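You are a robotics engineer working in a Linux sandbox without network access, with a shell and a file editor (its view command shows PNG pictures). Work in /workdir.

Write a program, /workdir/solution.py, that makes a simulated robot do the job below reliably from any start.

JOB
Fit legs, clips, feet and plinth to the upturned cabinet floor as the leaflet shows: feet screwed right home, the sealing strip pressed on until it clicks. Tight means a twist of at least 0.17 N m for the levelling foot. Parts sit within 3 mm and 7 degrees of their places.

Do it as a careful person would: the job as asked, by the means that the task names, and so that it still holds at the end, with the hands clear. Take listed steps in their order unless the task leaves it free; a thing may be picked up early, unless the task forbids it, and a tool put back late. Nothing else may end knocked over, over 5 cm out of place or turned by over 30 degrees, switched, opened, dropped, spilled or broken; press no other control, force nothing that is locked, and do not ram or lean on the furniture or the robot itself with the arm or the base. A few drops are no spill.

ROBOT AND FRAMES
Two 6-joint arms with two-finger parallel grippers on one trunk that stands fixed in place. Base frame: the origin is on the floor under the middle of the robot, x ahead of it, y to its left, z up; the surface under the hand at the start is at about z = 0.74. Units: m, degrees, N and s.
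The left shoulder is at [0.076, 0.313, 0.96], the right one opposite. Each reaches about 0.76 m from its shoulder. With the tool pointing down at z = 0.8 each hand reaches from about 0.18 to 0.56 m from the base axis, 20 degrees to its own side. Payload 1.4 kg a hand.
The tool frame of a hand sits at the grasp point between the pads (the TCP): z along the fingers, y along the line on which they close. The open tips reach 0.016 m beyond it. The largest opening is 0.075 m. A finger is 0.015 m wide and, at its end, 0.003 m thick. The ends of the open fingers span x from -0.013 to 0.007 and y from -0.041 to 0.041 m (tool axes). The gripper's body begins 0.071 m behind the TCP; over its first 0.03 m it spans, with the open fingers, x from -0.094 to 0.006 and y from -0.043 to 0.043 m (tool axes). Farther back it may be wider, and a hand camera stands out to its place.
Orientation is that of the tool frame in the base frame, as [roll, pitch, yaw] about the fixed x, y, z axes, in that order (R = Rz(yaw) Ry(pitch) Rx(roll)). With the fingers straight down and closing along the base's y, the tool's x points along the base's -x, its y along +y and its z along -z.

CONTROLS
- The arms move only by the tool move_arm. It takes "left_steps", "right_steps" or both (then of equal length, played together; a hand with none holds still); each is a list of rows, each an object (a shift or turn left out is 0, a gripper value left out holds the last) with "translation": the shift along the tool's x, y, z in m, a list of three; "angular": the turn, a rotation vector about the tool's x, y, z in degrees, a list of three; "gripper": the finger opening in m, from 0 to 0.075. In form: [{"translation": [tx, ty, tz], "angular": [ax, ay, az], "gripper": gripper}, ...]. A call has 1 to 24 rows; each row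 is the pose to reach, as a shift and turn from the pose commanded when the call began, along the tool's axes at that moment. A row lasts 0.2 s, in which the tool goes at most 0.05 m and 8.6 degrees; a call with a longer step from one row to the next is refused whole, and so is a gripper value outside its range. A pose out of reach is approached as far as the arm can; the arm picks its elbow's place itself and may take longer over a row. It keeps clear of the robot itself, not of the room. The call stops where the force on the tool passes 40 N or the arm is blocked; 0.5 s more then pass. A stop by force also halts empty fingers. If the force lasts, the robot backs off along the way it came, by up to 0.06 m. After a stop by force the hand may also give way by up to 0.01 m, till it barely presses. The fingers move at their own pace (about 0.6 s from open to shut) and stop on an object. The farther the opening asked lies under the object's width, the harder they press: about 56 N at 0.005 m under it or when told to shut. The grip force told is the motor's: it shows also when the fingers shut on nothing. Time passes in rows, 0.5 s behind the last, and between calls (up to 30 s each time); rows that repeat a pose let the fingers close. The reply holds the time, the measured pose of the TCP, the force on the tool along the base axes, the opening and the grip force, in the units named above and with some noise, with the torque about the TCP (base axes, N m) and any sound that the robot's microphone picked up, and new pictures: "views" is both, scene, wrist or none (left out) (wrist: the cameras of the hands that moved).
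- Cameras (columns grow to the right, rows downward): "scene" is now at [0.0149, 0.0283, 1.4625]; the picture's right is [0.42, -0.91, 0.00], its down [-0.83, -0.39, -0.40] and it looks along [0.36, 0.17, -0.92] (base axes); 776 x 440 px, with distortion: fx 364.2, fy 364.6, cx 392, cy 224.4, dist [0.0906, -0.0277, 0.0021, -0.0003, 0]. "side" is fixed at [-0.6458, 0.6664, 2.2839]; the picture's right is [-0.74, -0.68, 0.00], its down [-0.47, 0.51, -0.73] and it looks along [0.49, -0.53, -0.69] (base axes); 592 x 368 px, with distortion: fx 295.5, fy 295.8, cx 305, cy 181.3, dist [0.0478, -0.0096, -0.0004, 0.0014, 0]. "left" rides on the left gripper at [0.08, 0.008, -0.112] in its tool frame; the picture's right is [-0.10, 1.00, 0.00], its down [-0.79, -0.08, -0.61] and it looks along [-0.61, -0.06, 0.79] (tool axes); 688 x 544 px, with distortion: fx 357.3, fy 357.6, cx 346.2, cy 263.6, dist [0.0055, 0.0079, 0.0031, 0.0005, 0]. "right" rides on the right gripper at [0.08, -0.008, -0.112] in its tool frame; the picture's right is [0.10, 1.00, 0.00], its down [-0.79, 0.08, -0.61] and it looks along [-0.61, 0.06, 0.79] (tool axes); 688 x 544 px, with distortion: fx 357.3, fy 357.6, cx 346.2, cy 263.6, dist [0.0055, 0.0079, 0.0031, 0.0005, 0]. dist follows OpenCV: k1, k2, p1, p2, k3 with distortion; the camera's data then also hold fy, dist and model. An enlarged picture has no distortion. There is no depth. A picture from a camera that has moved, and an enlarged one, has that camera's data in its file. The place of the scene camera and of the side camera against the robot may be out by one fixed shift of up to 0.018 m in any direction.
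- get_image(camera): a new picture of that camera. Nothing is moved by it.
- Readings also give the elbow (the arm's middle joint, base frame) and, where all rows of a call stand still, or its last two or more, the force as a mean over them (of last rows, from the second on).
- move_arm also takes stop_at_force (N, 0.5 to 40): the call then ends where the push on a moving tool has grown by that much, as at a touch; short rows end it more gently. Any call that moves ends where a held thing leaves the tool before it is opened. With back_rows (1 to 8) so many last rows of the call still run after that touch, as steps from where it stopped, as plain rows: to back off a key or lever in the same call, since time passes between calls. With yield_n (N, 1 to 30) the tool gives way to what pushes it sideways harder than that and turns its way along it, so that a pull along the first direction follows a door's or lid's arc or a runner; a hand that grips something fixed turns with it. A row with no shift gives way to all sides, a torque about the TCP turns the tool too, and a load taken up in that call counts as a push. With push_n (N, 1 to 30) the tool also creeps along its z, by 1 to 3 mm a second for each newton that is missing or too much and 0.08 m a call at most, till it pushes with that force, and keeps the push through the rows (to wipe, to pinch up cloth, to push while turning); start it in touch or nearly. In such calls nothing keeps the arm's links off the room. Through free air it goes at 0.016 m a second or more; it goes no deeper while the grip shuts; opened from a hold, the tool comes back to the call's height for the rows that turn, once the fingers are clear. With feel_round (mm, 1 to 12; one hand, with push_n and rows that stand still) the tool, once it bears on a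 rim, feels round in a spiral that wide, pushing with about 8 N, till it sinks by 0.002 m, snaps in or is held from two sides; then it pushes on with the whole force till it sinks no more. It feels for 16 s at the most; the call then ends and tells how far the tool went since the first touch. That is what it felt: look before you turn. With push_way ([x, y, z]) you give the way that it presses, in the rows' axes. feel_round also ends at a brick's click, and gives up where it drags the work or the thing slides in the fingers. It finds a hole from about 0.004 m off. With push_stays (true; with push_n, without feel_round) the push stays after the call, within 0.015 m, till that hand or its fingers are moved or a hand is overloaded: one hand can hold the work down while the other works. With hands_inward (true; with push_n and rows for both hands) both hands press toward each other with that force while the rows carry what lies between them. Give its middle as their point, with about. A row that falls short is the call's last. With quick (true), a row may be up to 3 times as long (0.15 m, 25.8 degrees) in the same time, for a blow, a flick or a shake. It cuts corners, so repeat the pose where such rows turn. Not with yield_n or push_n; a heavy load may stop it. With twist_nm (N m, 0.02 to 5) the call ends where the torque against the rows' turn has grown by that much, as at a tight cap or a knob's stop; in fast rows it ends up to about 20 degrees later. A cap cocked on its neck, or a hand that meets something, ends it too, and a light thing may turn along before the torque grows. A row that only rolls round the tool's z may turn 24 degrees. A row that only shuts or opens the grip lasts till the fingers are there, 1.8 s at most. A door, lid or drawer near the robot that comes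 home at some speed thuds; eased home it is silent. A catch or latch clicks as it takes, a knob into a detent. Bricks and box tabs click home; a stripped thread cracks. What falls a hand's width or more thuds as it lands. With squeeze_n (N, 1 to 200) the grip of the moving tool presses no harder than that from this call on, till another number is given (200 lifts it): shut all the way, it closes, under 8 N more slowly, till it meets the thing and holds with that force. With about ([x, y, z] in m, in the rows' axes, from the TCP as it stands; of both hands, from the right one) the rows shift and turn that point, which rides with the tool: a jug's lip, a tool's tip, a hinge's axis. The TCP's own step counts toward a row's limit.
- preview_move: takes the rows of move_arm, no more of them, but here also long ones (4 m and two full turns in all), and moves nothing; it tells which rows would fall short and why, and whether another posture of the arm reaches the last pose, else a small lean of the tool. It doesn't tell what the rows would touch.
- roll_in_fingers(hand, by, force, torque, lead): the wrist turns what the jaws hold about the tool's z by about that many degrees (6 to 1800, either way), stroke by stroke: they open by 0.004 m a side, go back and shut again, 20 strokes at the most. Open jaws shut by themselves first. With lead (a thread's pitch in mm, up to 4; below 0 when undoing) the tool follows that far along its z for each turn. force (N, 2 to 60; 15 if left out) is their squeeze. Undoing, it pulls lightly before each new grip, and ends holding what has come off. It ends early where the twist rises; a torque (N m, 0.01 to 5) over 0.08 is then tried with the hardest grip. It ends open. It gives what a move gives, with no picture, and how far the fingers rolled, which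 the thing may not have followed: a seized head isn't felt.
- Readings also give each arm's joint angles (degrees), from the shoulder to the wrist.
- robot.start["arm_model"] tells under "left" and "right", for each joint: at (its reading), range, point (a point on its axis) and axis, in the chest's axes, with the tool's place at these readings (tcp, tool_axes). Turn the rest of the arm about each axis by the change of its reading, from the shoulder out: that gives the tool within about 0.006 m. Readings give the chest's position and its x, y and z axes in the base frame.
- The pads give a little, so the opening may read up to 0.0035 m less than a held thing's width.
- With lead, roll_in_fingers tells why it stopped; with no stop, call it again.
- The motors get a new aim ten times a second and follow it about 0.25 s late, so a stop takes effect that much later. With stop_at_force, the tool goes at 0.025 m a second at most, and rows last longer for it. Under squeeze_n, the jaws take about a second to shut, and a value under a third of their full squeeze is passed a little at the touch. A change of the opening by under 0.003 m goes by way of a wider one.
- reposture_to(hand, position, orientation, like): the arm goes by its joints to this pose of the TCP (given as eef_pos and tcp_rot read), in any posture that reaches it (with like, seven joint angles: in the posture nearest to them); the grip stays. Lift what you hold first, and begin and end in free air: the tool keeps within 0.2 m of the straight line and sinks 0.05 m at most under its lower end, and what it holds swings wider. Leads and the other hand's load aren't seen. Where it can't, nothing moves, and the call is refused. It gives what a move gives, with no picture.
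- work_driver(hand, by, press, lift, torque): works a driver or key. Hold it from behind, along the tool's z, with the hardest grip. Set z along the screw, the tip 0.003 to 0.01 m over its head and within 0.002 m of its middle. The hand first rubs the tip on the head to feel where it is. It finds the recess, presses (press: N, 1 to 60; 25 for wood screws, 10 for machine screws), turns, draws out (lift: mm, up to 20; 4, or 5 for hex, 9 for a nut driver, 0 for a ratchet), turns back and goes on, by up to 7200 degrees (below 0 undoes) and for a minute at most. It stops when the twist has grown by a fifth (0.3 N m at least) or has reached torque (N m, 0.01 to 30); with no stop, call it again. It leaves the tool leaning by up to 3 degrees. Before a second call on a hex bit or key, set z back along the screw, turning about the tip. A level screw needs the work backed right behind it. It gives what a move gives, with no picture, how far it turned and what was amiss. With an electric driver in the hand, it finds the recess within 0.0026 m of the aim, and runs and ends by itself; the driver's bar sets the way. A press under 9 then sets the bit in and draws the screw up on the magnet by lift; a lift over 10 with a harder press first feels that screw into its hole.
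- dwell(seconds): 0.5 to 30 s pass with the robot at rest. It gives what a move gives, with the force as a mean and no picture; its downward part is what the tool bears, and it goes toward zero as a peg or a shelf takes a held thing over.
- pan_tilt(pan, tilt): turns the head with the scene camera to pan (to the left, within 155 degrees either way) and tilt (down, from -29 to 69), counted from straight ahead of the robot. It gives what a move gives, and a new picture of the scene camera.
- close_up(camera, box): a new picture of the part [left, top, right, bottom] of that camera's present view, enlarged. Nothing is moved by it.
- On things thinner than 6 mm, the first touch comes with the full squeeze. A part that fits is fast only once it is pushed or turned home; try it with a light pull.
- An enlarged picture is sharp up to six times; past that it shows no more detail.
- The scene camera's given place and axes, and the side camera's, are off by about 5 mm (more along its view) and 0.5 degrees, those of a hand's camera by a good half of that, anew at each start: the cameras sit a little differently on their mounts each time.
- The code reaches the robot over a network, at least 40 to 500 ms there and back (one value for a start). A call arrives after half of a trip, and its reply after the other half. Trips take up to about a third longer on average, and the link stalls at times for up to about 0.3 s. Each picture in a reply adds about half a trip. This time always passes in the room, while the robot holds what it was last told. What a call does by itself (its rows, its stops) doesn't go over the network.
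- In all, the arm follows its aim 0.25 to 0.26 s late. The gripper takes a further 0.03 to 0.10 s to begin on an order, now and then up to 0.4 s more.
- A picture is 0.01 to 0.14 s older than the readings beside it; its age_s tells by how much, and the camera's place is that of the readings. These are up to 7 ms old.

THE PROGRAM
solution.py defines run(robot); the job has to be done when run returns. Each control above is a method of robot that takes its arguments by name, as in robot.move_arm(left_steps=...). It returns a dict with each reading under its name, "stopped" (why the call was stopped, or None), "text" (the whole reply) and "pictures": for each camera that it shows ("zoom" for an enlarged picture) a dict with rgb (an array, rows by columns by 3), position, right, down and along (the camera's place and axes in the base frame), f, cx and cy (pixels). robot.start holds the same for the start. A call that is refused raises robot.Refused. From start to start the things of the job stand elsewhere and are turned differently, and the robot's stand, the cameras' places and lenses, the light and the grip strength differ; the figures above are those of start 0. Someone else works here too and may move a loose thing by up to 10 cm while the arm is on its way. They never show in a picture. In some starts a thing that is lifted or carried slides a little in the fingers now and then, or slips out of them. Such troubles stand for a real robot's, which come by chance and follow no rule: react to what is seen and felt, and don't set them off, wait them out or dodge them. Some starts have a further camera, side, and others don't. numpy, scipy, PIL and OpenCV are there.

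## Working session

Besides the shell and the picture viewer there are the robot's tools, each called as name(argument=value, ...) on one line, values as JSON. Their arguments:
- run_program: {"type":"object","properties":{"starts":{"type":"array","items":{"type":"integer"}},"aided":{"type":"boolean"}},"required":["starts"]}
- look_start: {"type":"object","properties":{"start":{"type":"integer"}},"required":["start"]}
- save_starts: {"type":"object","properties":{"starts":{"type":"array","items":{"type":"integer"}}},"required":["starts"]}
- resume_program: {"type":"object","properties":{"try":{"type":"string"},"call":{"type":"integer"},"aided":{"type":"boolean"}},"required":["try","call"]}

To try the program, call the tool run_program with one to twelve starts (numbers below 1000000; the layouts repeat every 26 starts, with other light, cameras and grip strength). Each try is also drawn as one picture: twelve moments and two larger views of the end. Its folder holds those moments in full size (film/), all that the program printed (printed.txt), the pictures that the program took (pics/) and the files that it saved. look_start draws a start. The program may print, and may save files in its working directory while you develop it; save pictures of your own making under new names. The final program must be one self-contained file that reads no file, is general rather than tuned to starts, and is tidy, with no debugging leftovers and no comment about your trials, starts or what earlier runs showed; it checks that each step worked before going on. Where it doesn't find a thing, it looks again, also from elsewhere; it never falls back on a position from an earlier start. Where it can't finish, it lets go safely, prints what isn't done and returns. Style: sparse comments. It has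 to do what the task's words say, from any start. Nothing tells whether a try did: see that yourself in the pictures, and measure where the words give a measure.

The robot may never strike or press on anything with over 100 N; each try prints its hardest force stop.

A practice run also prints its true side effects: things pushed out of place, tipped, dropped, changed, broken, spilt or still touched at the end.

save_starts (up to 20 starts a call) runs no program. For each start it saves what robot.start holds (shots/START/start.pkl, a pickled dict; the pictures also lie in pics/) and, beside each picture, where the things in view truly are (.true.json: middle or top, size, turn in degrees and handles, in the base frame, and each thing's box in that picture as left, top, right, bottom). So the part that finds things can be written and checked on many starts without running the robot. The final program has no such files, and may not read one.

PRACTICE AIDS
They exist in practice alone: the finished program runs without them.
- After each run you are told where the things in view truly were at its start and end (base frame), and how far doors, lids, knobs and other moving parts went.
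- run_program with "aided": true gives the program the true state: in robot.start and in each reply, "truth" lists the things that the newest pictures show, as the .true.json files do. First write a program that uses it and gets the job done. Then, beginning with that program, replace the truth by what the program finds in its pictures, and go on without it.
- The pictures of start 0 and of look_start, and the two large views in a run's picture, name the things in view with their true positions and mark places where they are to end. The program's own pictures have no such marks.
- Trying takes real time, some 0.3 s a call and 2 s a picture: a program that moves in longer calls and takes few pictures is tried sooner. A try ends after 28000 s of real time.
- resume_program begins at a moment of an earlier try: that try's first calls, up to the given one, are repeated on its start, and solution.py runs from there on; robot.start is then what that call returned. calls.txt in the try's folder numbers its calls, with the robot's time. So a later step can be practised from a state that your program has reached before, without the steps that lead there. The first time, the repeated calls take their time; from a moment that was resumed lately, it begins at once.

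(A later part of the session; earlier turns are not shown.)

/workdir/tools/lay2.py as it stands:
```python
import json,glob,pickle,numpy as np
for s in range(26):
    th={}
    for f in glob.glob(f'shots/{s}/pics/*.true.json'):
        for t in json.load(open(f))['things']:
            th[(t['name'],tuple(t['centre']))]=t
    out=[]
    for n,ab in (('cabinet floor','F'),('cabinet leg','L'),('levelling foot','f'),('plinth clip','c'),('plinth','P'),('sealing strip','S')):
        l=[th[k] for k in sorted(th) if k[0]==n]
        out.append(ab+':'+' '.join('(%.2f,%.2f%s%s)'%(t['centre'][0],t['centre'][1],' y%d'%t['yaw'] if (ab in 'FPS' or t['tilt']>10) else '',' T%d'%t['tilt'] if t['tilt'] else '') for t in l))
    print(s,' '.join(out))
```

```bash
cd /workdir && cat src/vision.py exp/dev.py exp/lib.py exp/off.py exp/replay.py
```

```text
# ---------------------------------------------------------------- fitting shapes to pictures

# For each material, lit and shaded: log brightness, warmth and hue against white, then their spreads.
LOOKS = np.array([
    [[-1.15, -0.012, 0.008, 0.42, 0.022, 0.016], [-1.85, 0.05, 0.005, 0.33, 0.065, 0.035]],
    [[0.00, -0.03, 0.000, 0.15, 0.035, 0.018], [-0.60, 0.00, 0.000, 0.40, 0.040, 0.018]],
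    [[-0.60, -0.28, -0.010, 0.15, 0.030, 0.020], [-1.50, -0.26, 0.000, 0.25, 0.050, 0.030]],
    [[-0.48, 0.215, -0.064, 0.14, 0.028, 0.016], [-1.05, 0.24, -0.058, 0.35, 0.055, 0.020]],
    [[-0.85, 0.24, -0.003, 0.28, 0.040, 0.017], [-1.15, 0.35, -0.030, 0.22, 0.030, 0.018]],
    [[-0.65, 0.45, -0.010, 0.17, 0.070, 0.045], [-1.45, 0.59, -0.020, 0.33, 0.100, 0.060]],
    [[-0.45, 0.00, 0.000, 0.19, 0.018, 0.012], [-1.05, 0.07, -0.005, 0.28, 0.065, 0.018]],
    [[-0.17, -0.012, -0.004, 0.13, 0.018, 0.012], [-0.55, 0.03, -0.003, 0.25, 0.040, 0.014]],
    [[-0.70, 0.03, 0.000, 0.25, 0.035, 0.015], [-1.30, 0.06, 0.000, 0.28, 0.045, 0.020]],
    [[-1.30, 0.00, 0.000, 0.50, 0.050, 0.030], [-1.30, 0.00, 0.000, 0.50, 0.050, 0.030]],
    [[-0.82, -0.16, -0.030, 0.16, 0.020, 0.015], [-1.45, -0.15, -0.025, 0.35, 0.040, 0.025]],
    [[-0.80, 0.00, 0.000, 0.90, 0.300, 0.100], [-0.80, 0.00, 0.000, 0.90, 0.300, 0.100]]], np.float32)
TONES = LOOKS[:, 0, :3]
EMPHASIS, SHADE = np.array([1.0, 3.4, 3.0], np.float32), np.array([0.6, 0, 0])
DICE = np.random.default_rng(0)


def tones(rgb):
    log = np.log(np.maximum(rgb, 0) + np.float32(14))
    return log @ np.array([[1 / 3, 0.5, 0.77], [1 / 3, 0, -1.41], [1 / 3, -0.5, 0.64]], np.float32)


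def likelihoods(tone):
    """The log likelihood of each material at each pixel of a white-balanced picture."""
    planes = np.ascontiguousarray(np.moveaxis(tone, -1, 0))

    def likelihood(look):
        miss = sum(((plane - mean) / spread) ** 2 for plane, mean, spread in zip(planes, look, look[3:]))
        return -np.log(look[3:]).sum() - 5.5 * np.log1p(miss / 8)

    return np.stack([np.maximum(likelihood(lit), likelihood(shaded)) for lit, shaded in LOOKS])


def camera_pose(picture):
    u, _, v = np.linalg.svd(np.stack([picture['right'], picture['down'], picture['along']], 1))
    return pose(u @ v, picture['position'])


class View:
    """An undistorted picture taken by the camera whose pose is the given frame."""

    def __init__(self, picture, frame):
        self.frame = frame
        self.f = np.array([picture['f'], picture.get('fy', picture['f'])], float)
        self.c = np.array([picture['cx'], picture['cy']], float) - 0.5
        self.rgb = np.ascontiguousarray(picture['rgb'])
        self.size = np.array(self.rgb.shape[1::-1])
        if 'dist' in picture:
            K = np.array([[self.f[0], 0, self.c[0]], [0, self.f[1], self.c[1]], [0, 0, 1]])
            grid = cv2.initUndistortRectifyMap(K, np.array(picture['dist'], float), None, K,
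                                               tuple(self.size), cv2.CV_32FC1)
            self.rgb = cv2.remap(self.rgb, *grid, cv2.INTER_CUBIC, borderMode=cv2.BORDER_REPLICATE)
        self.smooth = cv2.GaussianBlur(self.rgb.astype(np.float32), (0, 0), 0.6)
        self.tones, self.hiders = {2: cv2.pyrDown(tones(self.smooth))}, []
        for blur in (4, 8):
            self.tones[blur] = cv2.pyrDown(self.tones[blur // 2])

    def tone(self, pixels, blur):
        return (tones(lookup(self.smooth, pixels)) if blur == 1 else lookup(self.tones[blur], pixels / blur)) * EMPHASIS

    def project(self, points):
        q = apply(inv(self.frame.pose), points)
        return q[..., :2] / np.maximum(q[..., 2:], 0.01) * self.f + self.c, q[..., 2]

    def rays(self, pixels):
        q = (np.asarray(pixels, float) - self.c) / self.f
        return unit(np.concatenate([q, np.ones_like(q[..., :1])], -1) @ self.frame.pose[:3, :3].T)

    def ground(self, pixels, z):
        eye, rays = self.frame.pose[:3, 3], self.rays(pixels)
        return eye + rays * (z - eye[2]) / np.minimum(rays[..., 2:], -1e-3)

    def inside(self, pixels, margin=3):
        return ((pixels > margin) & (pixels < self.size - 1 - margin)).all(-1)

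    def sees(self, body):
        q = apply(inv(self.frame.pose), body.middle)
        return (abs(q[:2] - (self.size / 2 - self.c) / self.f * q[2])
                < self.size / 2 / self.f * q[2] + 1.6 * body.shape.radius).all()


def lookup(image, pixels):
    flat = pixels.reshape(len(pixels), -1, 2).astype(np.float32)
    out = cv2.remap(image, flat, None, cv2.INTER_LINEAR, borderMode=cv2.BORDER_REPLICATE)
    return out.reshape(pixels.shape[:-1] + image.shape[2:])


def render(view, bodies, stride, box=None):
    """Inverse depth and material of the bodies at every stride-th pixel of a box of the view."""
    low, high = (np.zeros(2, int), (view.size - 1) // stride + 1) if box is None else box
    u, v = (((np.arange(low[i], high[i]) * stride - view.c[i]) / view.f[i]).astype(np.float32) for i in (0, 1))
    near, label = np.zeros((len(v), len(u)), np.float32), np.full((len(v), len(u)), UNKNOWN, np.uint8)
    to_camera = inv(view.frame.pose)
    for body in bodies:
        T = to_camera @ body.pose
        for planes, (material, corners) in zip(body.shape.planes @ inv(T), body.shape.solids):
            q = apply(T, corners)
            if q[:, 2].max() < 0.01:
                continue
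            spots = (q[:, :2] / np.maximum(q[:, 2:], 1e-4) * view.f + view.c) / stride - low
            (a, b), (c, d) = np.clip([spots.min(0), spots.max(0) + 1], 0, high - low).astype(int)
            planes = planes[planes[:, :3].any(1)]
            front = planes[:, 3] > 0
            if a < c and b < d and front.any():
                k = (-planes[:, :3] / (planes[:, 3:] + 1e-12)).astype(np.float32)[:, :, None, None]
                w = (k[:, 0] * u[a:c] + k[:, 2]) + k[:, 1] * v[b:d, None]
                enter = w[front].min(0)
                hit = enter > np.maximum(w[~front].max(0, initial=0), near[b:d, a:c])
                near[b:d, a:c][hit], label[b:d, a:c][hit] = enter[hit], material
    return near, label


def agreement(seen, change):
    """How well a change of tone seen across an edge bears out the expected one, from 0 to 1."""
    size = np.sqrt(np.einsum('...i,...i', change, change)) + 1e-6
    along = np.einsum('...i,...i', seen, change) / size
    cosine = along / (np.sqrt(np.einsum('...i,...i', seen, seen)) + 1e-6)
    return np.clip(along / np.minimum(0.45 * size, 0.5), 0, 1) * np.clip(cosine / 0.6, 0, 1)


class Edges:
    """The edge points of a body that a view should show, and the change of tone across each."""

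    def __init__(self, view, body, bodies, solids, most=260):
        self.view, self.body = view, body
        T, eye = body.pose, view.frame.pose[:3, 3]
        lines = body.shape.edges(apply(inv(T), eye))
        points = apply(T, lines[:, :3])
        pixels, depth = view.project(points)
        along = view.project(points + MM * lines[:, 3:] @ T[:3, :3].T)[0] - pixels
        keep = np.flatnonzero(view.inside(pixels) & (depth > 0.04)
                              & (np.linalg.norm(along, axis=1) > 0.25 * MM * view.f[0] / np.maximum(depth, 0.01)))
        keep = keep[np.linspace(0, len(keep) - 1, min(len(keep), 3 * most)).astype(int)]
        normal = unit(along[keep] @ np.array([[0.0, 1], [-1, 0]]))
        span = np.maximum(1.0, 0.45 * MM * view.f[0] / depth[keep])[:, None]
        rays = view.rays(np.concatenate([pixels[keep] - span * normal, pixels[keep] + span * normal]))
        far, solid, face = (a.reshape(2, len(keep), *a.shape[1:]) for a in solids.cast(eye, rays))
        hits = eye + rays.reshape(2, -1, 3) * far[..., None]
        own = ((solids.owner[solid] == bodies.index(body))
               & (abs(((hits - points[keep]) * face).sum(-1)) < 0.6 * MM)
               & (np.linalg.norm(hits - points[keep], axis=-1) < 0.012))
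        behind = far > np.linalg.norm(points[keep] - eye, axis=1) - 0.002
        material = solids.materials[solid]
        tone = TONES[material] + SHADE * (np.maximum(face[..., 2:], 0) - 1)
        change = (tone[1] - tone[0]) * EMPHASIS
        strong = (np.linalg.norm(change, axis=1) > 0.35) & (material != UNKNOWN).all(0) & (material[0] != material[1])
        crease = ((face[0] * face[1]).sum(1) < 0.8) | (abs(far[0] - far[1]) > 0.02)
        good = np.flatnonzero(own.any(0) & (own | behind).all(0) & (strong | crease))
        good = good[np.linspace(0, len(good) - 1, min(len(good), most)).astype(int)]
        self.local, self.normal = lines[keep[good], :3], normal[good]
        self.change, self.strong, self.materials = change[good], strong[good], material[:, good]
        self.found, self.trust = pixels[keep[good]], np.zeros(len(good))

    def pixels(self):
        return self.view.project(apply(self.body.pose, self.local))[0]

    def match(self, radius):
        """Finds the picture's edge near each point, within radius pixels."""
        if not len(self.local):
            return
        steps = np.arange(-math.ceil(radius) - 3, math.ceil(radius) + 4.0)
        middle = self.pixels()
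        track = middle[:, None] + steps[None, :, None] * self.normal[:, None]
        side = 1.2 * (self.normal @ np.array([[0.0, 1], [-1, 0]]))[:, None]
        profile = sum(lookup(self.view.smooth, track + k * side) for k in (-1, 0, 1)) / 3
        slope = np.linalg.norm(profile[:, 4:-2] - profile[:, 2:-4], axis=-1)
        before = np.linalg.norm(profile[:, 3:-3] - profile[:, 1:-5], axis=-1)
        after = np.linalg.norm(profile[:, 5:-1] - profile[:, 3:-3], axis=-1)
        tone = tones(profile) * EMPHASIS
        seen = tone[:, 5:-1] - tone[:, 1:-5]
        plain = 0.5 * np.clip((np.linalg.norm(seen, axis=-1) - 0.06) / 0.2, 0, 1)
        alike = (self.materials[0] == self.materials[1])[:, None]
        plain = np.where(alike & (np.linalg.norm(seen[..., 1:], axis=-1) > 0.25 + 0.5 * abs(seen[..., 0])), 0, plain)
        score = np.where(self.strong[:, None], agreement(seen, self.change[:, None]), plain)
        score = score * ((slope >= before) & (slope > after) & (slope > 4)) * self.view.inside(track[:, 3:-3], 2)
        best = (score * np.exp(-0.7 * (steps[3:-3] / radius) ** 2)).argmax(1)
        pick = np.arange(len(best)), best
        fine = 0.5 * (before[pick] - after[pick]) / (before[pick] + after[pick] - 2 * slope[pick] - 1e-6)
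        self.found = middle + (steps[3:-3][best] + np.clip(fine, -0.5, 0.5))[:, None] * self.normal
        self.trust = score[pick]

    def misses(self):
        return ((self.found - self.pixels()) * self.normal).sum(1)

    def rows(self, free):
        """How each point moves across its edge with the free frames."""
        C = self.view.frame.pose
        points = apply(self.body.pose, self.local)
        q = apply(inv(C), points)
        n = self.normal * self.view.f / q[:, 2:]
        pull = np.concatenate([n, -(n * q[:, :2]).sum(1, keepdims=True) / q[:, 2:]], 1) @ C[:3, :3].T
        J = np.zeros((len(points), 6 * len(free)))
        for i, frame in enumerate(free):
            sign = int(self.body.rides(frame)) - int(self.view.frame.rides(frame))
            if sign:
                T = frame.pose
                J[:, 6 * i:6 * i + 3] = sign * np.cross(points - T[:3, 3], pull) @ T[:3, :3]
                J[:, 6 * i + 3:6 * i + 6] = sign * pull @ T[:3, :3]
        return J


def trace(views, targets, bodies, most=260):
    traced = []
    for view in views:
        solids = Solids(bodies + view.hiders)
        traced += [Edges(view, body, bodies, solids, most) for body in targets if view.sees(body)]
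    return [edges for edges in traced if len(edges.local)]


def fit(views, targets, bodies, free, radii=(8, 4, 2.5, 2), most=260):
    """Moves the free frames till the targets' edges lie on those of the pictures."""
    for radius in radii:
        traced = trace(views, targets, bodies, most)
        for edges in traced:
            edges.match(radius)
        for width in (0.6, 0.4, 0.3):
            H, b = np.zeros((6 * len(free),) * 2), np.zeros(6 * len(free))
            for edges in traced:
                miss, J = edges.misses(), edges.rows(free)
                w = edges.trust / (1 + (miss / (width * radius)) ** 2) ** 2 / max(1.0, 0.4 * radius) ** 2
                H += J.T @ (J * w[:, None])
                b += J.T @ (w * miss)
            for i, frame in enumerate(free):
                own = slice(6 * i, 6 * i + 6)
                H[own, own] += frame.weight
                b[own] += frame.weight @ twist(frame.local, frame.prior)
            for frame, step in zip(free, np.linalg.solve(H, b).reshape(-1, 6)):
                frame.local = twisted(frame.local, step)
    spread = np.linalg.inv(H)
    for i, frame in enumerate(free):
        frame.spread = spread[6 * i:6 * i + 6, 6 * i:6 * i + 6]
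    return traced


def support(traced, body=None, within=1.3):
    """The share of the clear edge points that the pictures bear out, and their number."""
    hits = [(edges.trust * (abs(edges.misses()) < within))[edges.strong] > 0.3
            for edges in traced if body is None or edges.body is body]
    hits = np.concatenate(hits) if hits else np.zeros(0)
    return hits.sum() / max(len(hits), 1), len(hits)


def poses_of(twists):
    T = np.tile(np.eye(4), (len(twists), 1, 1))
    T[:, :3, :3], T[:, :3, 3] = Rotation.from_rotvec(twists[:, :3]).as_matrix(), twists[:, 3:]
    return T


def search(view, traced, frame, spread, count=500):
    """Moves a body, or the camera, to the pose within this spread that the picture bears out best."""
    parts = [(apply(e.body.pose, e.local[e.strong]), e.normal[e.strong], e.change[e.strong]) for e in traced]
    if sum(len(part[0]) for part in parts) < 8:
        return
    points, normal, change = (np.concatenate(part) for part in zip(*parts))
    some = np.linspace(0, len(points) - 1, min(len(points), 130)).astype(int)
    points, normal, change = points[some], normal[some], change[some].astype(np.float32)
    beside = points + view.project(points)[1][:, None] / view.f[0] * (normal @ view.frame.pose[:3, :2].T)
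    local = apply(inv(frame.pose), np.concatenate([points, beside])).astype(np.float32)
    seen_from, root = inv(view.frame.pose) @ frame.pose, np.linalg.cholesky(spread)
    best, width, blur = np.zeros((1, 6)), 1.0, 9
    while blur > 1:
        draws = best[np.arange(count) % len(best)] + width * DICE.normal(size=(count, 6))
        draws[:len(best)] = best
        q = carried((seen_from @ poses_of(draws @ root.T)).astype(np.float32), local)
        spots, across = np.split(q[..., :2] / np.maximum(q[..., 2:], 0.01) * view.f.astype(np.float32)
                                 + view.c.astype(np.float32), 2, 1)
        if width == 1:
            scatter = np.median(spots.std(0).max(-1))
        blur = 2 ** int(np.clip(np.log2(width * scatter / 2.5 + 1e-6), 0, 3))
        across = (across - spots) * (0.5 + blur)
        seen = view.tone(spots + across, blur) - view.tone(spots - across, blur)
        score = (agreement(seen, change) * view.inside(spots)).mean(1) - 0.004 * (draws ** 2).sum(1)
        best = draws[np.argsort(-score)[:count // 25]]
        blur, width = 9 if width * scatter > 2.5 else 1, width * 0.5
    step = poses_of(best[:1] @ root.T)[0]
    frame.local = frame.local @ (inv(step) if frame is view.frame else step)

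# ======== dev harness (not part of the final program)
import pickle, time, os, sys, traceback
np.set_printoptions(precision=2, suppress=True, linewidth=170)
class Logged:
    def __init__(s, robot):
        s._r = robot; s.Refused = robot.Refused; s.start = robot.start; s.n = 0; s.last = robot.start
        s.f = open('log.pkl', 'wb'); s._save('start', {}, robot.start)
    def _save(s, name, kw, r):
        e = dict(r) if isinstance(r, dict) else {'refused': str(r)}
        e['pictures'] = {c: {**{k: v for k, v in p.items() if k != 'rgb'}, 'jpg': cv2.imencode('.png', p['rgb'][..., ::-1], [cv2.IMWRITE_PNG_COMPRESSION, 1])[1]} for c, p in e.get('pictures', {}).items()}
        e['call'], e['kw'] = name, kw
        pickle.dump(e, s.f); s.f.flush()
    def __getattr__(s, name):
        fn = getattr(s._r, name)
        def call(**kw):
            s.n += 1
            try: r = fn(**kw)
            except s.Refused as err:
                s._save(name, kw, err); raise
            s._save(name, kw, r); s.last = r
            return r
        return call
def truth_pose(t, shape):
    R = rz(t['yaw']); return pose(R, np.array(t['centre']) - R @ shape.middle)
def down(p, yaw=0, tilt=0):
    return pose(rz(yaw) @ ry(180 - tilt), p)
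def draw(view, traced, scale=1, gamma=0.7):
    im = (255 * (view.rgb / 255.) ** gamma).astype(np.uint8)
    im = cv2.resize(im, None, fx=scale, fy=scale, interpolation=cv2.INTER_CUBIC)
    for e in traced:
        if e.view is not view: continue
        ok = (e.trust > 0.15) & (abs(e.misses()) < 1.3)
        for p, o, s in zip(e.pixels(), ok, e.strong):
            q = ((p + 0.5) * scale - 0.5) * 16
            cv2.circle(im, (int(q[0]), int(q[1])), 18, ((0, 255, 0) if s else (0, 200, 255)) if o else ((255, 0, 0) if s else (255, 0, 255)), -1, cv2.LINE_AA, 4)
    return im
def tw(A, B):
    t = twist(A, B); return np.r_[np.degrees(t[:3]), t[3:] * 1e3]
import os,sys
os.environ['OMP_NUM_THREADS']=os.environ['OPENBLAS_NUM_THREADS']='1'
for f in ['src/geo.py','src/shape.py','src/vision.py','src/parts.py','src/arm.py','src/plan.py','src/find.py','src/world.py','src/job.py','exp/dev.py']:
    if os.path.exists('/workdir/'+f): exec(compile(open('/workdir/'+f).read(),'/workdir/'+f,'exec'))
import pickle,time,glob,json
def load(run,pics=True):
    f=open(f'/workdir/runs/{run}/log.pkl','rb'); L=[]
    while True:
        try: e=pickle.load(f)
        except (EOFError,pickle.UnpicklingError): break
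        L+=e if isinstance(e,list) else [e]
    if pics:
        for e in L: unpack(e)
    return L
def unpack(e):
    for p in e['pictures'].values():
        if 'jpg' in p and 'rgb' not in p: p['rgb']=cv2.imdecode(p['jpg'],1)[...,::-1].copy()
    return e
def tile(ims,cols,name='a',w=None):
    if w: ims=[cv2.resize(i,(w,int(i.shape[0]*w/i.shape[1])),interpolation=cv2.INTER_AREA) for i in ims]
    h=max(i.shape[0] for i in ims); w=max(i.shape[1] for i in ims)
    S=np.zeros((h*((len(ims)+cols-1)//cols),w*cols,3),np.uint8)
    for k,i in enumerate(ims): S[(k//cols)*h:(k//cols)*h+i.shape[0],(k%cols)*w:(k%cols)*w+i.shape[1]]=i
    cv2.imwrite('/workdir/out/'+name+'.png',S[...,::-1])
exec(open('/workdir/exp/lib.py').read())
for f in ('e6','e8'): exec(compile(open(f'/workdir/exp/{f}.py').read(),f,'exec'))
class Fake:
    Refused=Exception
    def __init__(s,n):
        s.start=pickle.load(open(f'/workdir/shots/{n}/start.pkl','rb')); T={}
        for f in glob.glob(f'/workdir/shots/{n}/pics/*.true.json'):
            for t in json.load(open(f))['things']: T[(t['name'],tuple(t.get('centre',t.get('middle',()))))]=t
        s.start['truth']=list(T.values())
import os,sys
os.environ['OMP_NUM_THREADS']=os.environ['OPENBLAS_NUM_THREADS']='1'
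import pickle,cv2,numpy as np
class Done(BaseException): pass
class Replay:
    class Refused(Exception): pass
    def __init__(s,run,stop=10**9):
        s.f=open(f'/workdir/runs/{run}/log.pkl','rb'); s.start=s._next(); s.n=0; s.stop=stop
    def _next(s):
        try: e=pickle.load(s.f)
        except (EOFError,pickle.UnpicklingError): raise Done
        for p in e['pictures'].values(): p['rgb']=cv2.imdecode(p.pop('jpg'),1)[...,::-1].copy()
        return e
    def __getattr__(s,name):
        def call(**kw):
            s.n+=1
            if s.n>s.stop: raise Done
            e=s._next()
            if e['call']!=name: print('DIVERGED',s.n,name,e['call']); raise Done
            if 'refused' in e: raise s.Refused(e['refused'])
            return e
        return call
```

```bash
cd /workdir && cat exp/e8.py; python3 tools/lay2.py | head -30
```

```text
def turned(T, centre, deg, dz=0):
    return pose(rz(deg), centre + dz * UP) @ pose(None, -centre) @ T
def snd(arm): return [l for l in arm.reply['text'].split('\n') if not l.startswith(('t:', 'left', 'right', 'chest', 'head'))]
def foot_grasp(turn, tilt): return pose(rz(turn) @ ry(180 - tilt), [0, 0, 0.024]) @ at(z=-3)
def stroke_range(b, arm, p):
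    ter = b.terrain(p); best = (0,); c = p.pose[:3, 3]
    for tilt in range(-60, 61, 10):
        P = np.array([pose(None, c) @ foot_grasp(t, tilt) for t in range(0, 360, 10)])
        cost = pose_costs(arm, P, np.full(36, 0.055), ter, 0.02); ok = np.isfinite(cost) & (arm.roughly(P)[1] > 6)
        for i in range(36):
            n = 0
            while n < 36 and ok[(i - n) % 36]: n += 1
            if n * (1 - abs(tilt) / 200) > best[0]: best = (n * (1 - abs(tilt) / 200), n, i * 10, tilt)
    return best
def tighten(b, arm, p, seat):
    _, n, a0, tilt = stroke_range(b, arm, p); span = (n - 1) * 10; print('stroke', span, a0, tilt)
    c = seat[:3, 3] + 0.009 * UP; P = lambda a, dz=0: pose(None, c + dz * UP) @ foot_grasp(a, tilt)
    b.travel(arm, P(a0, 0.04), 0.066, views='wrist'); b.look(arm, [], 'scr'); arm.line(P(a0), 0.007); total = 0; press = -0.0012
    for k in range(30):
        arm.grip(0.0); print(' grip w %.1f' % (arm.width * 1e3), arm.force, arm.moment, tw(P(a0), arm.pose))
        arm.follow([P(a0, press)])
        st = arm.follow([P(a0 - a, press - a / 360 * 0.003) for a in np.linspace(0, span, span // 7 + 1)[1:]], twist_nm=0.2)
        a = heading((arm.pose @ inv(P(a0)))[:3, 0]); a = (20 - a) % 360 - 20; total += a
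        print(' stroke', k, 'a %.0f total %.0f' % (a, total), 'F', arm.force, 'M', arm.moment, 'z %.1f' % ((arm.pose[2, 3] - P(0)[2, 3]) * 1e3), st, snd(arm))
        c = c - a / 360 * 0.003 * UP
        if st:
            for j in range(3):
                arm.send([arm.sent] * 3); print('   hold M', arm.moment, arm.force)
            if total > 700: break
        arm.grip(0.066)
        if arm.adrift: arm.anchor()
        arm.follow([P(a0 - x) for x in np.linspace(a, 0, span // 8 + 2)[1:]], rest=0)
        if k % 3 == 0: b.truth(FOOT)
    T = arm.pose; arm.trim[:] = 0
    for j in range(1, 12):
        arm.follow([turned(T, c, -2 * j)]); print('   more', 2 * j, arm.moment, arm.force, tw(T, arm.pose)[:3])
        if arm.moment[2] > 0.33: break
    arm.grip(0.066); arm.anchor(); arm.line(shifted(arm.pose, 0.05 * UP), views='wrist'); b.floor.doubt((.01, .01, 2), (3, 3, .01)); b.look(arm, [], 'tight'); b.truth(FOOT); p.put(seat, b.floor)
def leg(b, x, y):
    arm, p, goal = fetch(b, LEG, [b.floor.pose @ at(x, y, LEG_SEAT) @ pose(rz(90 * k)) for k in range(4)])
    b.hover(arm, goal, 0.020, np.zeros(3)); b.lower(arm, goal, (12, 1, -3)); b.release(arm); print('  final', tw(goal, p.pose)); p.put(goal, b.floor)
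def clip(b, x, y):
    arm, p, goal = fetch(b, CLIP, [b.floor.pose @ at(x, y, LEG_SEAT + CLIP_SEAT)])
    b.hover(arm, goal, 0.077, np.zeros(3)); b.lower(arm, goal, (66, 28, 16, 1, -3)); b.release(arm); print('  final', tw(goal, p.pose)); p.put(goal, b.floor)
def foot(b, x, y):
    arm, p, goal = fetch(b, FOOT, [b.floor.pose @ at(x, y, LEG_SEAT + FOOT_SEAT + 9) @ pose(rz(15 * k)) for k in range(24)])
    b.hover(arm, goal, 0.009, np.zeros(3)); b.lower(arm, goal, (3, 0, -2)); b.release(arm); print('  final', tw(goal, p.pose)); b.truth(FOOT)
    p.put(goal); tighten(b, arm, p, shifted(goal, -0.009 * UP))
def plinth(b):
    arm, p, goal = fetch(b, PLINTH, [b.floor.pose @ PLINTH_SEAT])
    b.hover(arm, goal @ at(0, -12, 0), 0.034, np.array([0, 0, 0.02])); b.save('plinth')
    goal = b.floor.pose @ PLINTH_SEAT; T = goal @ at(0, 0, 34) @ inv(p.local); arm.line(T, 0.004); b.settle(arm, T, apply(p.local, [0, 0, 0.02])); b.look(arm, [p], 'in'); b.show(arm, goal, 'in')
    T = goal @ at(0, 0, 32) @ inv(p.local); arm.line(T, 0.004); b.settle(arm, T, apply(p.local, [0, 0, 0.02]))
    b.lower(arm, goal, (29, 26, 23, 20, 16, 10, 4, 0, -2, -4, -6)); b.release(arm); print('  final', tw(goal, p.pose)); b.truth(PLINTH); p.put(goal, b.floor)
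def strip(b):
    arm, p, goal = fetch(b, STRIP, [b.floor.pose @ PLINTH_SEAT @ STRIP_SEAT @ pose(rz(k)) for k in (0, 180)])
    b.hover(arm, goal, 0.015, np.zeros(3)); b.save('strip')
    for z in range(12, -12, -2):
        st = arm.line(shifted(goal, z * MM * UP) @ inv(p.local), 0.003); b.show(arm, goal, z)
        if st or arm.force[2] > 36: break
    b.release(arm); print('  final', tw(goal, p.pose)); b.truth(STRIP)
def orient(p, R, spread):
    T = pose(rz(p.t['yaw']) @ R); T[:3, 3] = np.array(p.t['centre']) - T[:3, :3] @ p.shape.middle; p.put(T); p.expect(spread)
def W(e): return 0.030 / math.cos(math.radians(e))
def scoop(b, p):
    arm = b.arms['left']; ter = b.terrain(p); best = (np.inf,)
    for top, x, e, flip in itertools.product((1, -1), (-60, -30, 0, 30, 60), (30, 35, 40, 45, 50, 55), (0, 180)):
        def tool():
            edge = apply(p.pose, np.array([x, 0, 50 + 50 * top]) * MM); way = unit(-top * p.pose[:3, 2] * [1, 1, 0]); r = math.radians(e)
            z = way * math.cos(r) - UP * math.sin(r); y = way * math.sin(r) + UP * math.cos(r)
            low = np.array([*edge[:2], TABLE_Z + 0.0045]) + way * (0.0075 / math.tan(r))
            return pose(np.stack([np.cross(y, z), y, z], 1) @ rz(flip), low - 0.0147 * z + W(e) / 2 * y), way
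        T, way = tool(); room = arm.roughly(T)[1]; free = ter.room(apply(T, hand_points(W(e), W(e)))[PROBE[:, 2] < 0], NEED[PROBE[:, 2] < 0])
        if room > 3 and free > 0: best = min(best, (e / 5 + abs(x) / 20 + 12 / room, top, x, e, flip))
    print('scoop', best); _, top, x, e, flip = best
    T, way = tool(); b.travel(arm, shifted(T, 0.05 * UP - 0.03 * way), W(e), views='wrist'); b.look(arm, [p], 'pre')
    T, way = tool(); P = shifted(T, 0.004 * UP - 0.022 * way); arm.line(P); b.settle(arm, P, np.zeros(3))
    for dz in (2, 0, -2, -4, -6):
        arm.line(shifted(T, dz * MM * UP - 0.022 * way)); print(' touch', dz, arm.force, tw(T, arm.pose))
        if arm.force[2] > 4: break
    T = shifted(T, (dz + 2) * MM * UP); arm.line(T, 0.005, views='wrist'); print(' in', arm.force, tw(T, arm.pose)); b.look(arm, [p], 'in')
    arm.grip(0.0, views='wrist'); print(' shut', arm.width, arm.grip_force, arm.force); b.look(arm, [], 'shut'); b.truth(PLINTH)
    for dz in (15, 30, 45, 60, 90):
        arm.line(shifted(T, dz * MM * UP + min(dz, 50) * 0.25 * MM * way), 0.006); print(' lift', dz, arm.width, arm.grip_force, arm.force, arm.moment, snd(arm))
    G = pose(rz(0) @ ry(180 if top > 0 else 0), np.array([x, -8, 50 + 48 * top]) * MM); G = min((G @ pose(rz(k)) for k in (0, 180)), key=lambda G: gap(p.pose @ G, T)[1])
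    p.parent, p.local = arm.tool, inv(G); p.spread = spreads((1.5, 4, 1.5), (3, 1, 4), p.local); arm.load = p; b.look(arm, [p], 'held'); print(' grasp', tw(G, inv(p.local))); print(b.robot.get_image(camera='scene')['truth'])
    return arm
def plan_handover(b, p, arm, held, goals):
    other = b.arms['left' if arm.hand == 'right' else 'right']; G = b.grasps[p.shape]; ter = b.terrain(p)
    cost = np.min([pose_costs(other, goal @ G.poses, G.widths, ter) for goal in goals], 0) + G.costs
    sol = Solids(arm.bodies); T0 = arm.pose @ inv(held)
    R = Rotation.random(600, random_state=1).as_matrix(); H = np.tile(np.eye(4), (3, 600, 1, 1)); H[..., :3, :3] = R
    H[..., :3, 3] = np.array([[0.36, -0.05, 1.0], [0.36, 0.08, 1.0], [0.43, 0.0, 1.02]])[:, None] - R @ p.shape.middle; H = H.reshape(-1, 4, 4)
    g, room = arm.roughly(H @ held); H, room = H[room > 8], room[room > 8]
    free = ter.room(carried(H @ held, hand_points(OPEN, OPEN)), 0.02) > 0; free &= ter.room(carried(H, surface(p.shape)), 0.02) > 0; H, room = H[free], room[free]
    best = (np.inf,)
    for i in np.argsort(cost)[:400]:
        if not np.isfinite(cost[i]): break
        d = min(sol.distance(apply(T0 @ G.poses[i] @ at(z=-k), hand_points(G.widths[i], G.widths[i] + 0.02)), 0.06).min() for k in (0, 30))
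        if d < 0.004: continue
        r2 = np.minimum(other.roughly(H @ G.poses[i])[1], other.roughly(H @ G.poses[i] @ at(z=-50))[1])
        ok = (r2 > 8) & (ter.room(carried(H @ G.poses[i], hand_points(OPEN, OPEN)), 0.02) > 0)
        c = np.where(ok, cost[i] + 0.06 / d + 20 / room + 20 / np.maximum(r2, 1), np.inf); best = min(best, (c.min(), i, c.argmin(), d))
    print('handover', best); return other, best[1], H[best[2]]
def handover(b, p, arm, goals):
    other, i, H = plan_handover(b, p, arm, inv(p.local), goals); G = b.grasps[p.shape]
    b.travel(arm, H @ inv(p.local), views='wrist'); print(' at H', tw(H, p.pose), arm.width); b.look(arm, [p], 'H')
    b.travel(other, p.pose @ G.poses[i] @ at(z=-55), OPEN, views='both'); cv2.imwrite('scene1.png', other.reply['pictures']['scene']['rgb'][..., ::-1])
    q = Frame(p.pose, None, p.shape); q.spread = spreads(1.5, 4); b.parts.remove(p); b.parts.append(q); b.look(other, [q], 'take')
    T = q.pose @ G.poses[i]; st = other.line(T, 0.008, views='both'); print(' reach', st, tw(T, other.pose), other.force, snd(other)); cv2.imwrite('scene2.png', other.reply['pictures']['scene']['rgb'][..., ::-1])
    other.grip(0.0); print(' shut', other.width, other.force); arm.grip(OPEN); print(' open', arm.force, other.force); arm.load = None
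    st = arm.line(arm.pose @ at(z=-60)); print(' back', st, snd(arm))
    q.parent, q.local = other.tool, inv(G.poses[i]); q.spread = spreads((1.5, 4, 1.5), (2.5, 1, 2.5), q.local); other.load = q; b.look(other, [q], 'got')
def run(robot):
    robot = Logged(robot); f = [t for t in robot.start['truth'] if t['name'] == 'cabinet floor'][0]['centre']
    case = min({12: (.50, .16), 11: (.55, .21), 6: (.45, .24), 25: (.51, .26), 18: (.50, .23), 7: (.35, .15)}.items(), key=lambda kv: np.hypot(kv[1][0] - f[0], kv[1][1] - f[1]))[0]
    b = start(robot); part = lambda sh: [p for p in b.parts if p.shape is sh]
    if case == 12:
        for fn in (leg, clip, foot):
            for x, y in SOCKETS[:2]: fn(b, x, y)
        b.save('feet'); plinth(b); strip(b)
    if case == 11:
        leg(b, *SOCKETS[3]); foot(b, *SOCKETS[3])
    if case in (6, 25):
        p = part(PLINTH)[0]; orient(p, rx(-90), spreads((1, 1, 1), 3)); arm = scoop(b, p)
        if case == 25: handover(b, p, arm, [b.floor.pose @ PLINTH_SEAT])
    if case in (18, 7):
        p = [p for p in b.parts if p.t['tilt'] > 170][0]; orient(p, rx(180), spreads(2, 3)); c, h, i, k = b.choose(p, [p.pose]); arm = b.arms[h]
        if h == 'right': b.park(b.arms['left'])
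        if case == 7: G = b.grasps[FOOT]; i = (pose_costs(arm, p.pose @ G.poses, G.widths, b.terrain(p)) + G.costs + 5 * (G.widths > 0.04)).argmin()
        b.pick(arm, p, i)
        handover(b, p, arm, [b.floor.pose @ PLINTH_SEAT @ STRIP_SEAT @ pose(rz(k)) for k in (0, 180)] if case == 18 else [b.floor.pose @ at(105, -80, 110) @ pose(rz(k)) for k in range(0, 360, 60)])
_run = run
def run(robot):
    import io, contextlib
    with open('out.txt', 'w') as f, contextlib.redirect_stdout(f):
        try: _run(robot)
        except Exception: traceback.print_exc(file=f)
0 F:(0.35,0.27 y-88) L:(0.28,0.04 T4) (0.41,0.44 y108 T101) (0.47,0.01) (0.53,0.56) f:(0.20,0.00) (0.32,0.72) (0.35,-0.20) (0.36,0.60) c:(0.20,0.08 y91 T26) (0.21,0.58) P:(0.32,0.66 y-179) S:(0.31,-0.14 y1)
1 F:(0.49,0.16 y-90) L:(0.41,-0.01 y110 T100) (0.57,0.46 y-47 T94) (0.59,-0.07) (0.73,0.41 y-7 T94) f:(0.29,0.23) (0.29,-0.10 y-94 T70) (0.29,0.47 y68 T70) (0.50,-0.33) c:(0.39,0.35) (0.41,-0.14) P:(0.46,0.63 y75 T4) S:(0.50,-0.26 y0)
2 F:(0.40,0.26 y-90) L:(0.33,0.07) (0.33,0.61) (0.43,0.44 y-89 T100) (0.44,-0.02 y-95 T94) f:(0.26,0.62) (0.28,-0.08) (0.46,0.60) (0.46,-0.19 y-81 T24) c:(0.21,0.08 y-26 T17) (0.22,0.56) P:(0.41,0.79 y163 T90) S:(0.38,-0.14 y0)
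3 F:(0.41,0.18 y-93) L:(0.36,-0.15) (0.44,0.39) (0.56,0.02 y-20 T94) (0.56,0.34 y-149 T88) f:(0.38,0.53) (0.47,-0.15) (0.53,0.50) (0.58,-0.18) c:(0.24,0.42) (0.34,-0.04) P:(0.36,0.66 y-154 T6) S:(0.38,-0.28 y157)
4 F:(0.42,0.15 y-90) L:(0.34,-0.12) (0.39,0.31 y144 T81) (0.49,-0.11) (0.49,0.45 y-159 T94) f:(0.33,-0.18) (0.33,0.39) (0.46,-0.18) (0.58,0.43) c:(0.21,0.45 y-57 T25) (0.26,-0.07) P:(0.35,0.64 y-89 T4) S:(0.32,-0.27 y-12)
5 F:(0.44,0.20 y-91) L:(0.45,-0.01) (0.47,0.37 y-84 T94) (0.54,-0.01) (0.62,0.50) f:(0.24,0.53 y-137 T70) (0.48,-0.11) (0.54,0.48) (0.58,-0.11) c:(0.35,-0.03) (0.36,0.48) P:(0.41,0.74 y-10 T90) S:(0.43,-0.22 y174)
6 F:(0.45,0.24 y-89) L:(0.40,0.45) (0.44,-0.01) (0.50,-0.03 T4) (0.60,0.48) f:(0.38,0.02) (0.40,0.54) (0.41,-0.07) (0.52,0.58) c:(0.29,-0.09) (0.30,0.52) P:(0.47,0.75 y173 T90) S:(0.41,-0.21 y-175)
7 F:(0.35,0.15 y-88) L:(0.28,0.35) (0.31,-0.06) (0.43,0.43 y12 T94) (0.45,-0.13) f:(0.32,0.46) (0.39,-0.31 y75 T24) (0.52,-0.12) (0.56,0.42 y133 T180) c:(0.21,0.36) (0.28,-0.20) P:(0.33,0.55 y180) S:(0.34,-0.26 y2)
8 F:(0.46,0.15 y-93) L:(0.51,-0.07) (0.57,0.44 y-171 T94) (0.60,0.49) (0.68,-0.11) f:(0.42,0.49) (0.44,0.38) (0.51,-0.16) (0.64,-0.25) c:(0.34,0.38) (0.39,-0.15) P:(0.48,0.56 y-177) S:(0.41,-0.27 y23)
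9 F:(0.41,0.21 y88) L:(0.39,0.41) (0.41,0.05 y-168 T80) (0.48,0.53) (0.49,-0.06 y56 T94) f:(0.39,0.68) (0.39,0.51) (0.42,-0.25) (0.63,-0.12) c:(0.31,0.43) (0.36,-0.04) P:(0.42,0.60 y180) S:(0.44,-0.19 y2)
10 F:(0.46,0.15 y-92) L:(0.47,-0.01 y78 T103) (0.48,0.37 T4) (0.59,-0.05) (0.62,0.48) f:(0.25,0.30) (0.38,-0.17) (0.56,-0.17) (0.58,0.38) c:(0.28,-0.07) (0.34,0.48) P:(0.50,0.58 y77) S:(0.46,-0.28 y-18 T12)
11 F:(0.55,0.21 y-90) L:(0.46,-0.04) (0.46,0.40) (0.58,-0.07) (0.64,0.45) f:(0.32,0.02 y-41 T23) (0.40,0.53) (0.58,-0.24) c:(0.34,0.44 y-2 T21) (0.39,-0.12) P:(0.51,0.61 y-177) S:(0.52,-0.19 y7)
12 F:(0.47,0.10 y-90) L:(0.37,-0.11) (0.44,-0.16 T5) (0.45,0.34) (0.59,0.30) f:(0.35,-0.23) (0.39,0.56) (0.46,-0.34) (0.46,0.45) c:(0.22,-0.22 y146 T21) (0.32,0.42) P:(0.42,0.50 y180) S:(0.41,-0.29 y4)
13 F:(0.45,0.17 y-92) L:(0.47,-0.07 y78 T76) (0.49,0.45 y92 T100) (0.61,-0.08) (0.64,0.42) f:(0.31,-0.25) (0.36,-0.03) (0.41,0.50) (0.49,0.49) c:(0.34,-0.12) (0.36,0.43) P:(0.52,0.60 y175) S:(0.51,-0.25 y19)
14 F:(0.50,0.12 y-92) L:(0.41,0.39) (0.45,-0.15) (0.58,0.41) (0.64,-0.08) f:(0.48,-0.36) (0.49,0.42) (0.68,-0.15) c:(0.31,0.29 y-156 T18) (0.33,-0.20) P:(0.47,0.51 y-179) S:(0.47,-0.28 y0)
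15 F:(0.44,0.10 y-174) L:(0.40,-0.14) (0.46,0.25 y76 T71) (0.58,0.31) (0.67,-0.13 y89 T94) f:(0.48,0.32) (0.51,-0.20) (0.61,0.47 y100 T70) (0.62,-0.19 y136 T70) c:(0.31,0.39) (0.37,-0.20) P:(0.41,0.61 y5 T90) S:(0.41,-0.39 y-5 T180)
16 F:(0.43,0.21 y-91) L:(0.40,0.43) (0.46,0.06 y-29 T83) (0.58,-0.04) (0.58,0.52) f:(0.23,-0.17) (0.23,0.57) (0.30,-0.10) (0.57,0.58 y-95 T70) c:(0.28,0.01) (0.30,0.48) P:(0.38,0.71 y20) S:(0.44,-0.23 y157 T11)
17 F:(0.40,0.25 y-89) L:(0.37,-0.01 T5) (0.44,0.41 y-15 T80) (0.46,0.05) (0.49,0.53) f:(0.37,0.75) (0.42,0.55) (0.57,-0.02) (0.58,-0.10) c:(0.21,0.03 y-84 T23) (0.30,0.57) P:(0.38,0.65 y180) S:(0.37,-0.16 y154)
18 F:(0.50,0.23 y-92) L:(0.44,0.47) (0.46,-0.13 y62 T94) (0.52,-0.06 y-96 T94) (0.59,0.49) f:(0.49,0.56) (0.50,-0.16) (0.62,0.56) (0.67,-0.06) c:(0.31,0.44 y102 T20) (0.40,-0.04) P:(0.38,0.70 y-85 T4) S:(0.53,-0.27 y-172 T180)
19 F:(0.51,0.17 y-88) L:(0.43,0.49) (0.56,0.00 y3 T81) (0.63,-0.03) (0.67,0.45) f:(0.28,0.33) (0.35,-0.14) (0.54,-0.13) (0.56,0.51) c:(0.36,0.51) (0.40,-0.06) P:(0.50,0.64 y0) S:(0.48,-0.21 y-175)
20 F:(0.40,0.21 y-90) L:(0.33,0.02) (0.45,0.42 y3 T21) (0.48,0.42) (0.52,-0.01) f:(0.20,0.29) (0.24,-0.01) (0.33,-0.08) (0.51,0.50) c:(0.25,0.49) (0.26,-0.10) P:(0.38,0.57 y2) S:(0.37,-0.23 y36 T7)
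21 F:(0.50,0.16 y-87) L:(0.56,-0.06 y140 T71) (0.56,0.46) (0.68,-0.10) (0.68,0.41) f:(0.41,0.49) (0.41,0.61) (0.47,-0.33) (0.52,-0.17) c:(0.38,0.39) (0.44,-0.09) P:(0.45,0.56 y-175) S:(0.52,-0.26 y-180)
22 F:(0.47,0.19 y171) L:(0.46,0.53) (0.49,-0.07) (0.59,-0.07) (0.62,0.43) f:(0.29,-0.01 y49 T22) (0.49,0.66) (0.52,0.42) (0.68,-0.10) c:(0.31,0.40) (0.38,-0.11) P:(0.46,0.59 y179) S:(0.40,-0.25 y-149)
23 F:(0.36,0.16 y-89) L:(0.30,0.42 T5) (0.34,0.01 y1 T82) (0.44,-0.07) (0.56,0.50 y55 T94) f:(0.27,-0.04) (0.30,-0.15) (0.38,0.63 y90 T24) (0.39,0.47) c:(0.20,0.42) (0.20,-0.05) P:(0.34,0.58 y171) S:(0.35,-0.26 y-14)
24 F:(0.34,0.26 y-90) L:(0.25,0.47 y-64 T94) (0.28,0.00) (0.39,0.07) (0.40,0.42 y87 T78) f:(0.29,-0.21) (0.33,0.74) (0.48,0.02) (0.52,0.59) c:(0.18,0.02) (0.20,0.58) P:(0.33,0.65 y180) S:(0.26,-0.12 y-176)
25 F:(0.51,0.26 y-92) L:(0.39,0.01) (0.40,0.43 y-77 T100) (0.58,0.04) (0.66,0.41 y-163 T92) f:(0.36,0.61) (0.52,-0.21) (0.62,-0.10) (0.63,0.55) c:(0.27,0.04) (0.34,0.49) P:(0.49,0.77 y1 T90) S:(0.41,-0.11 y176)
```

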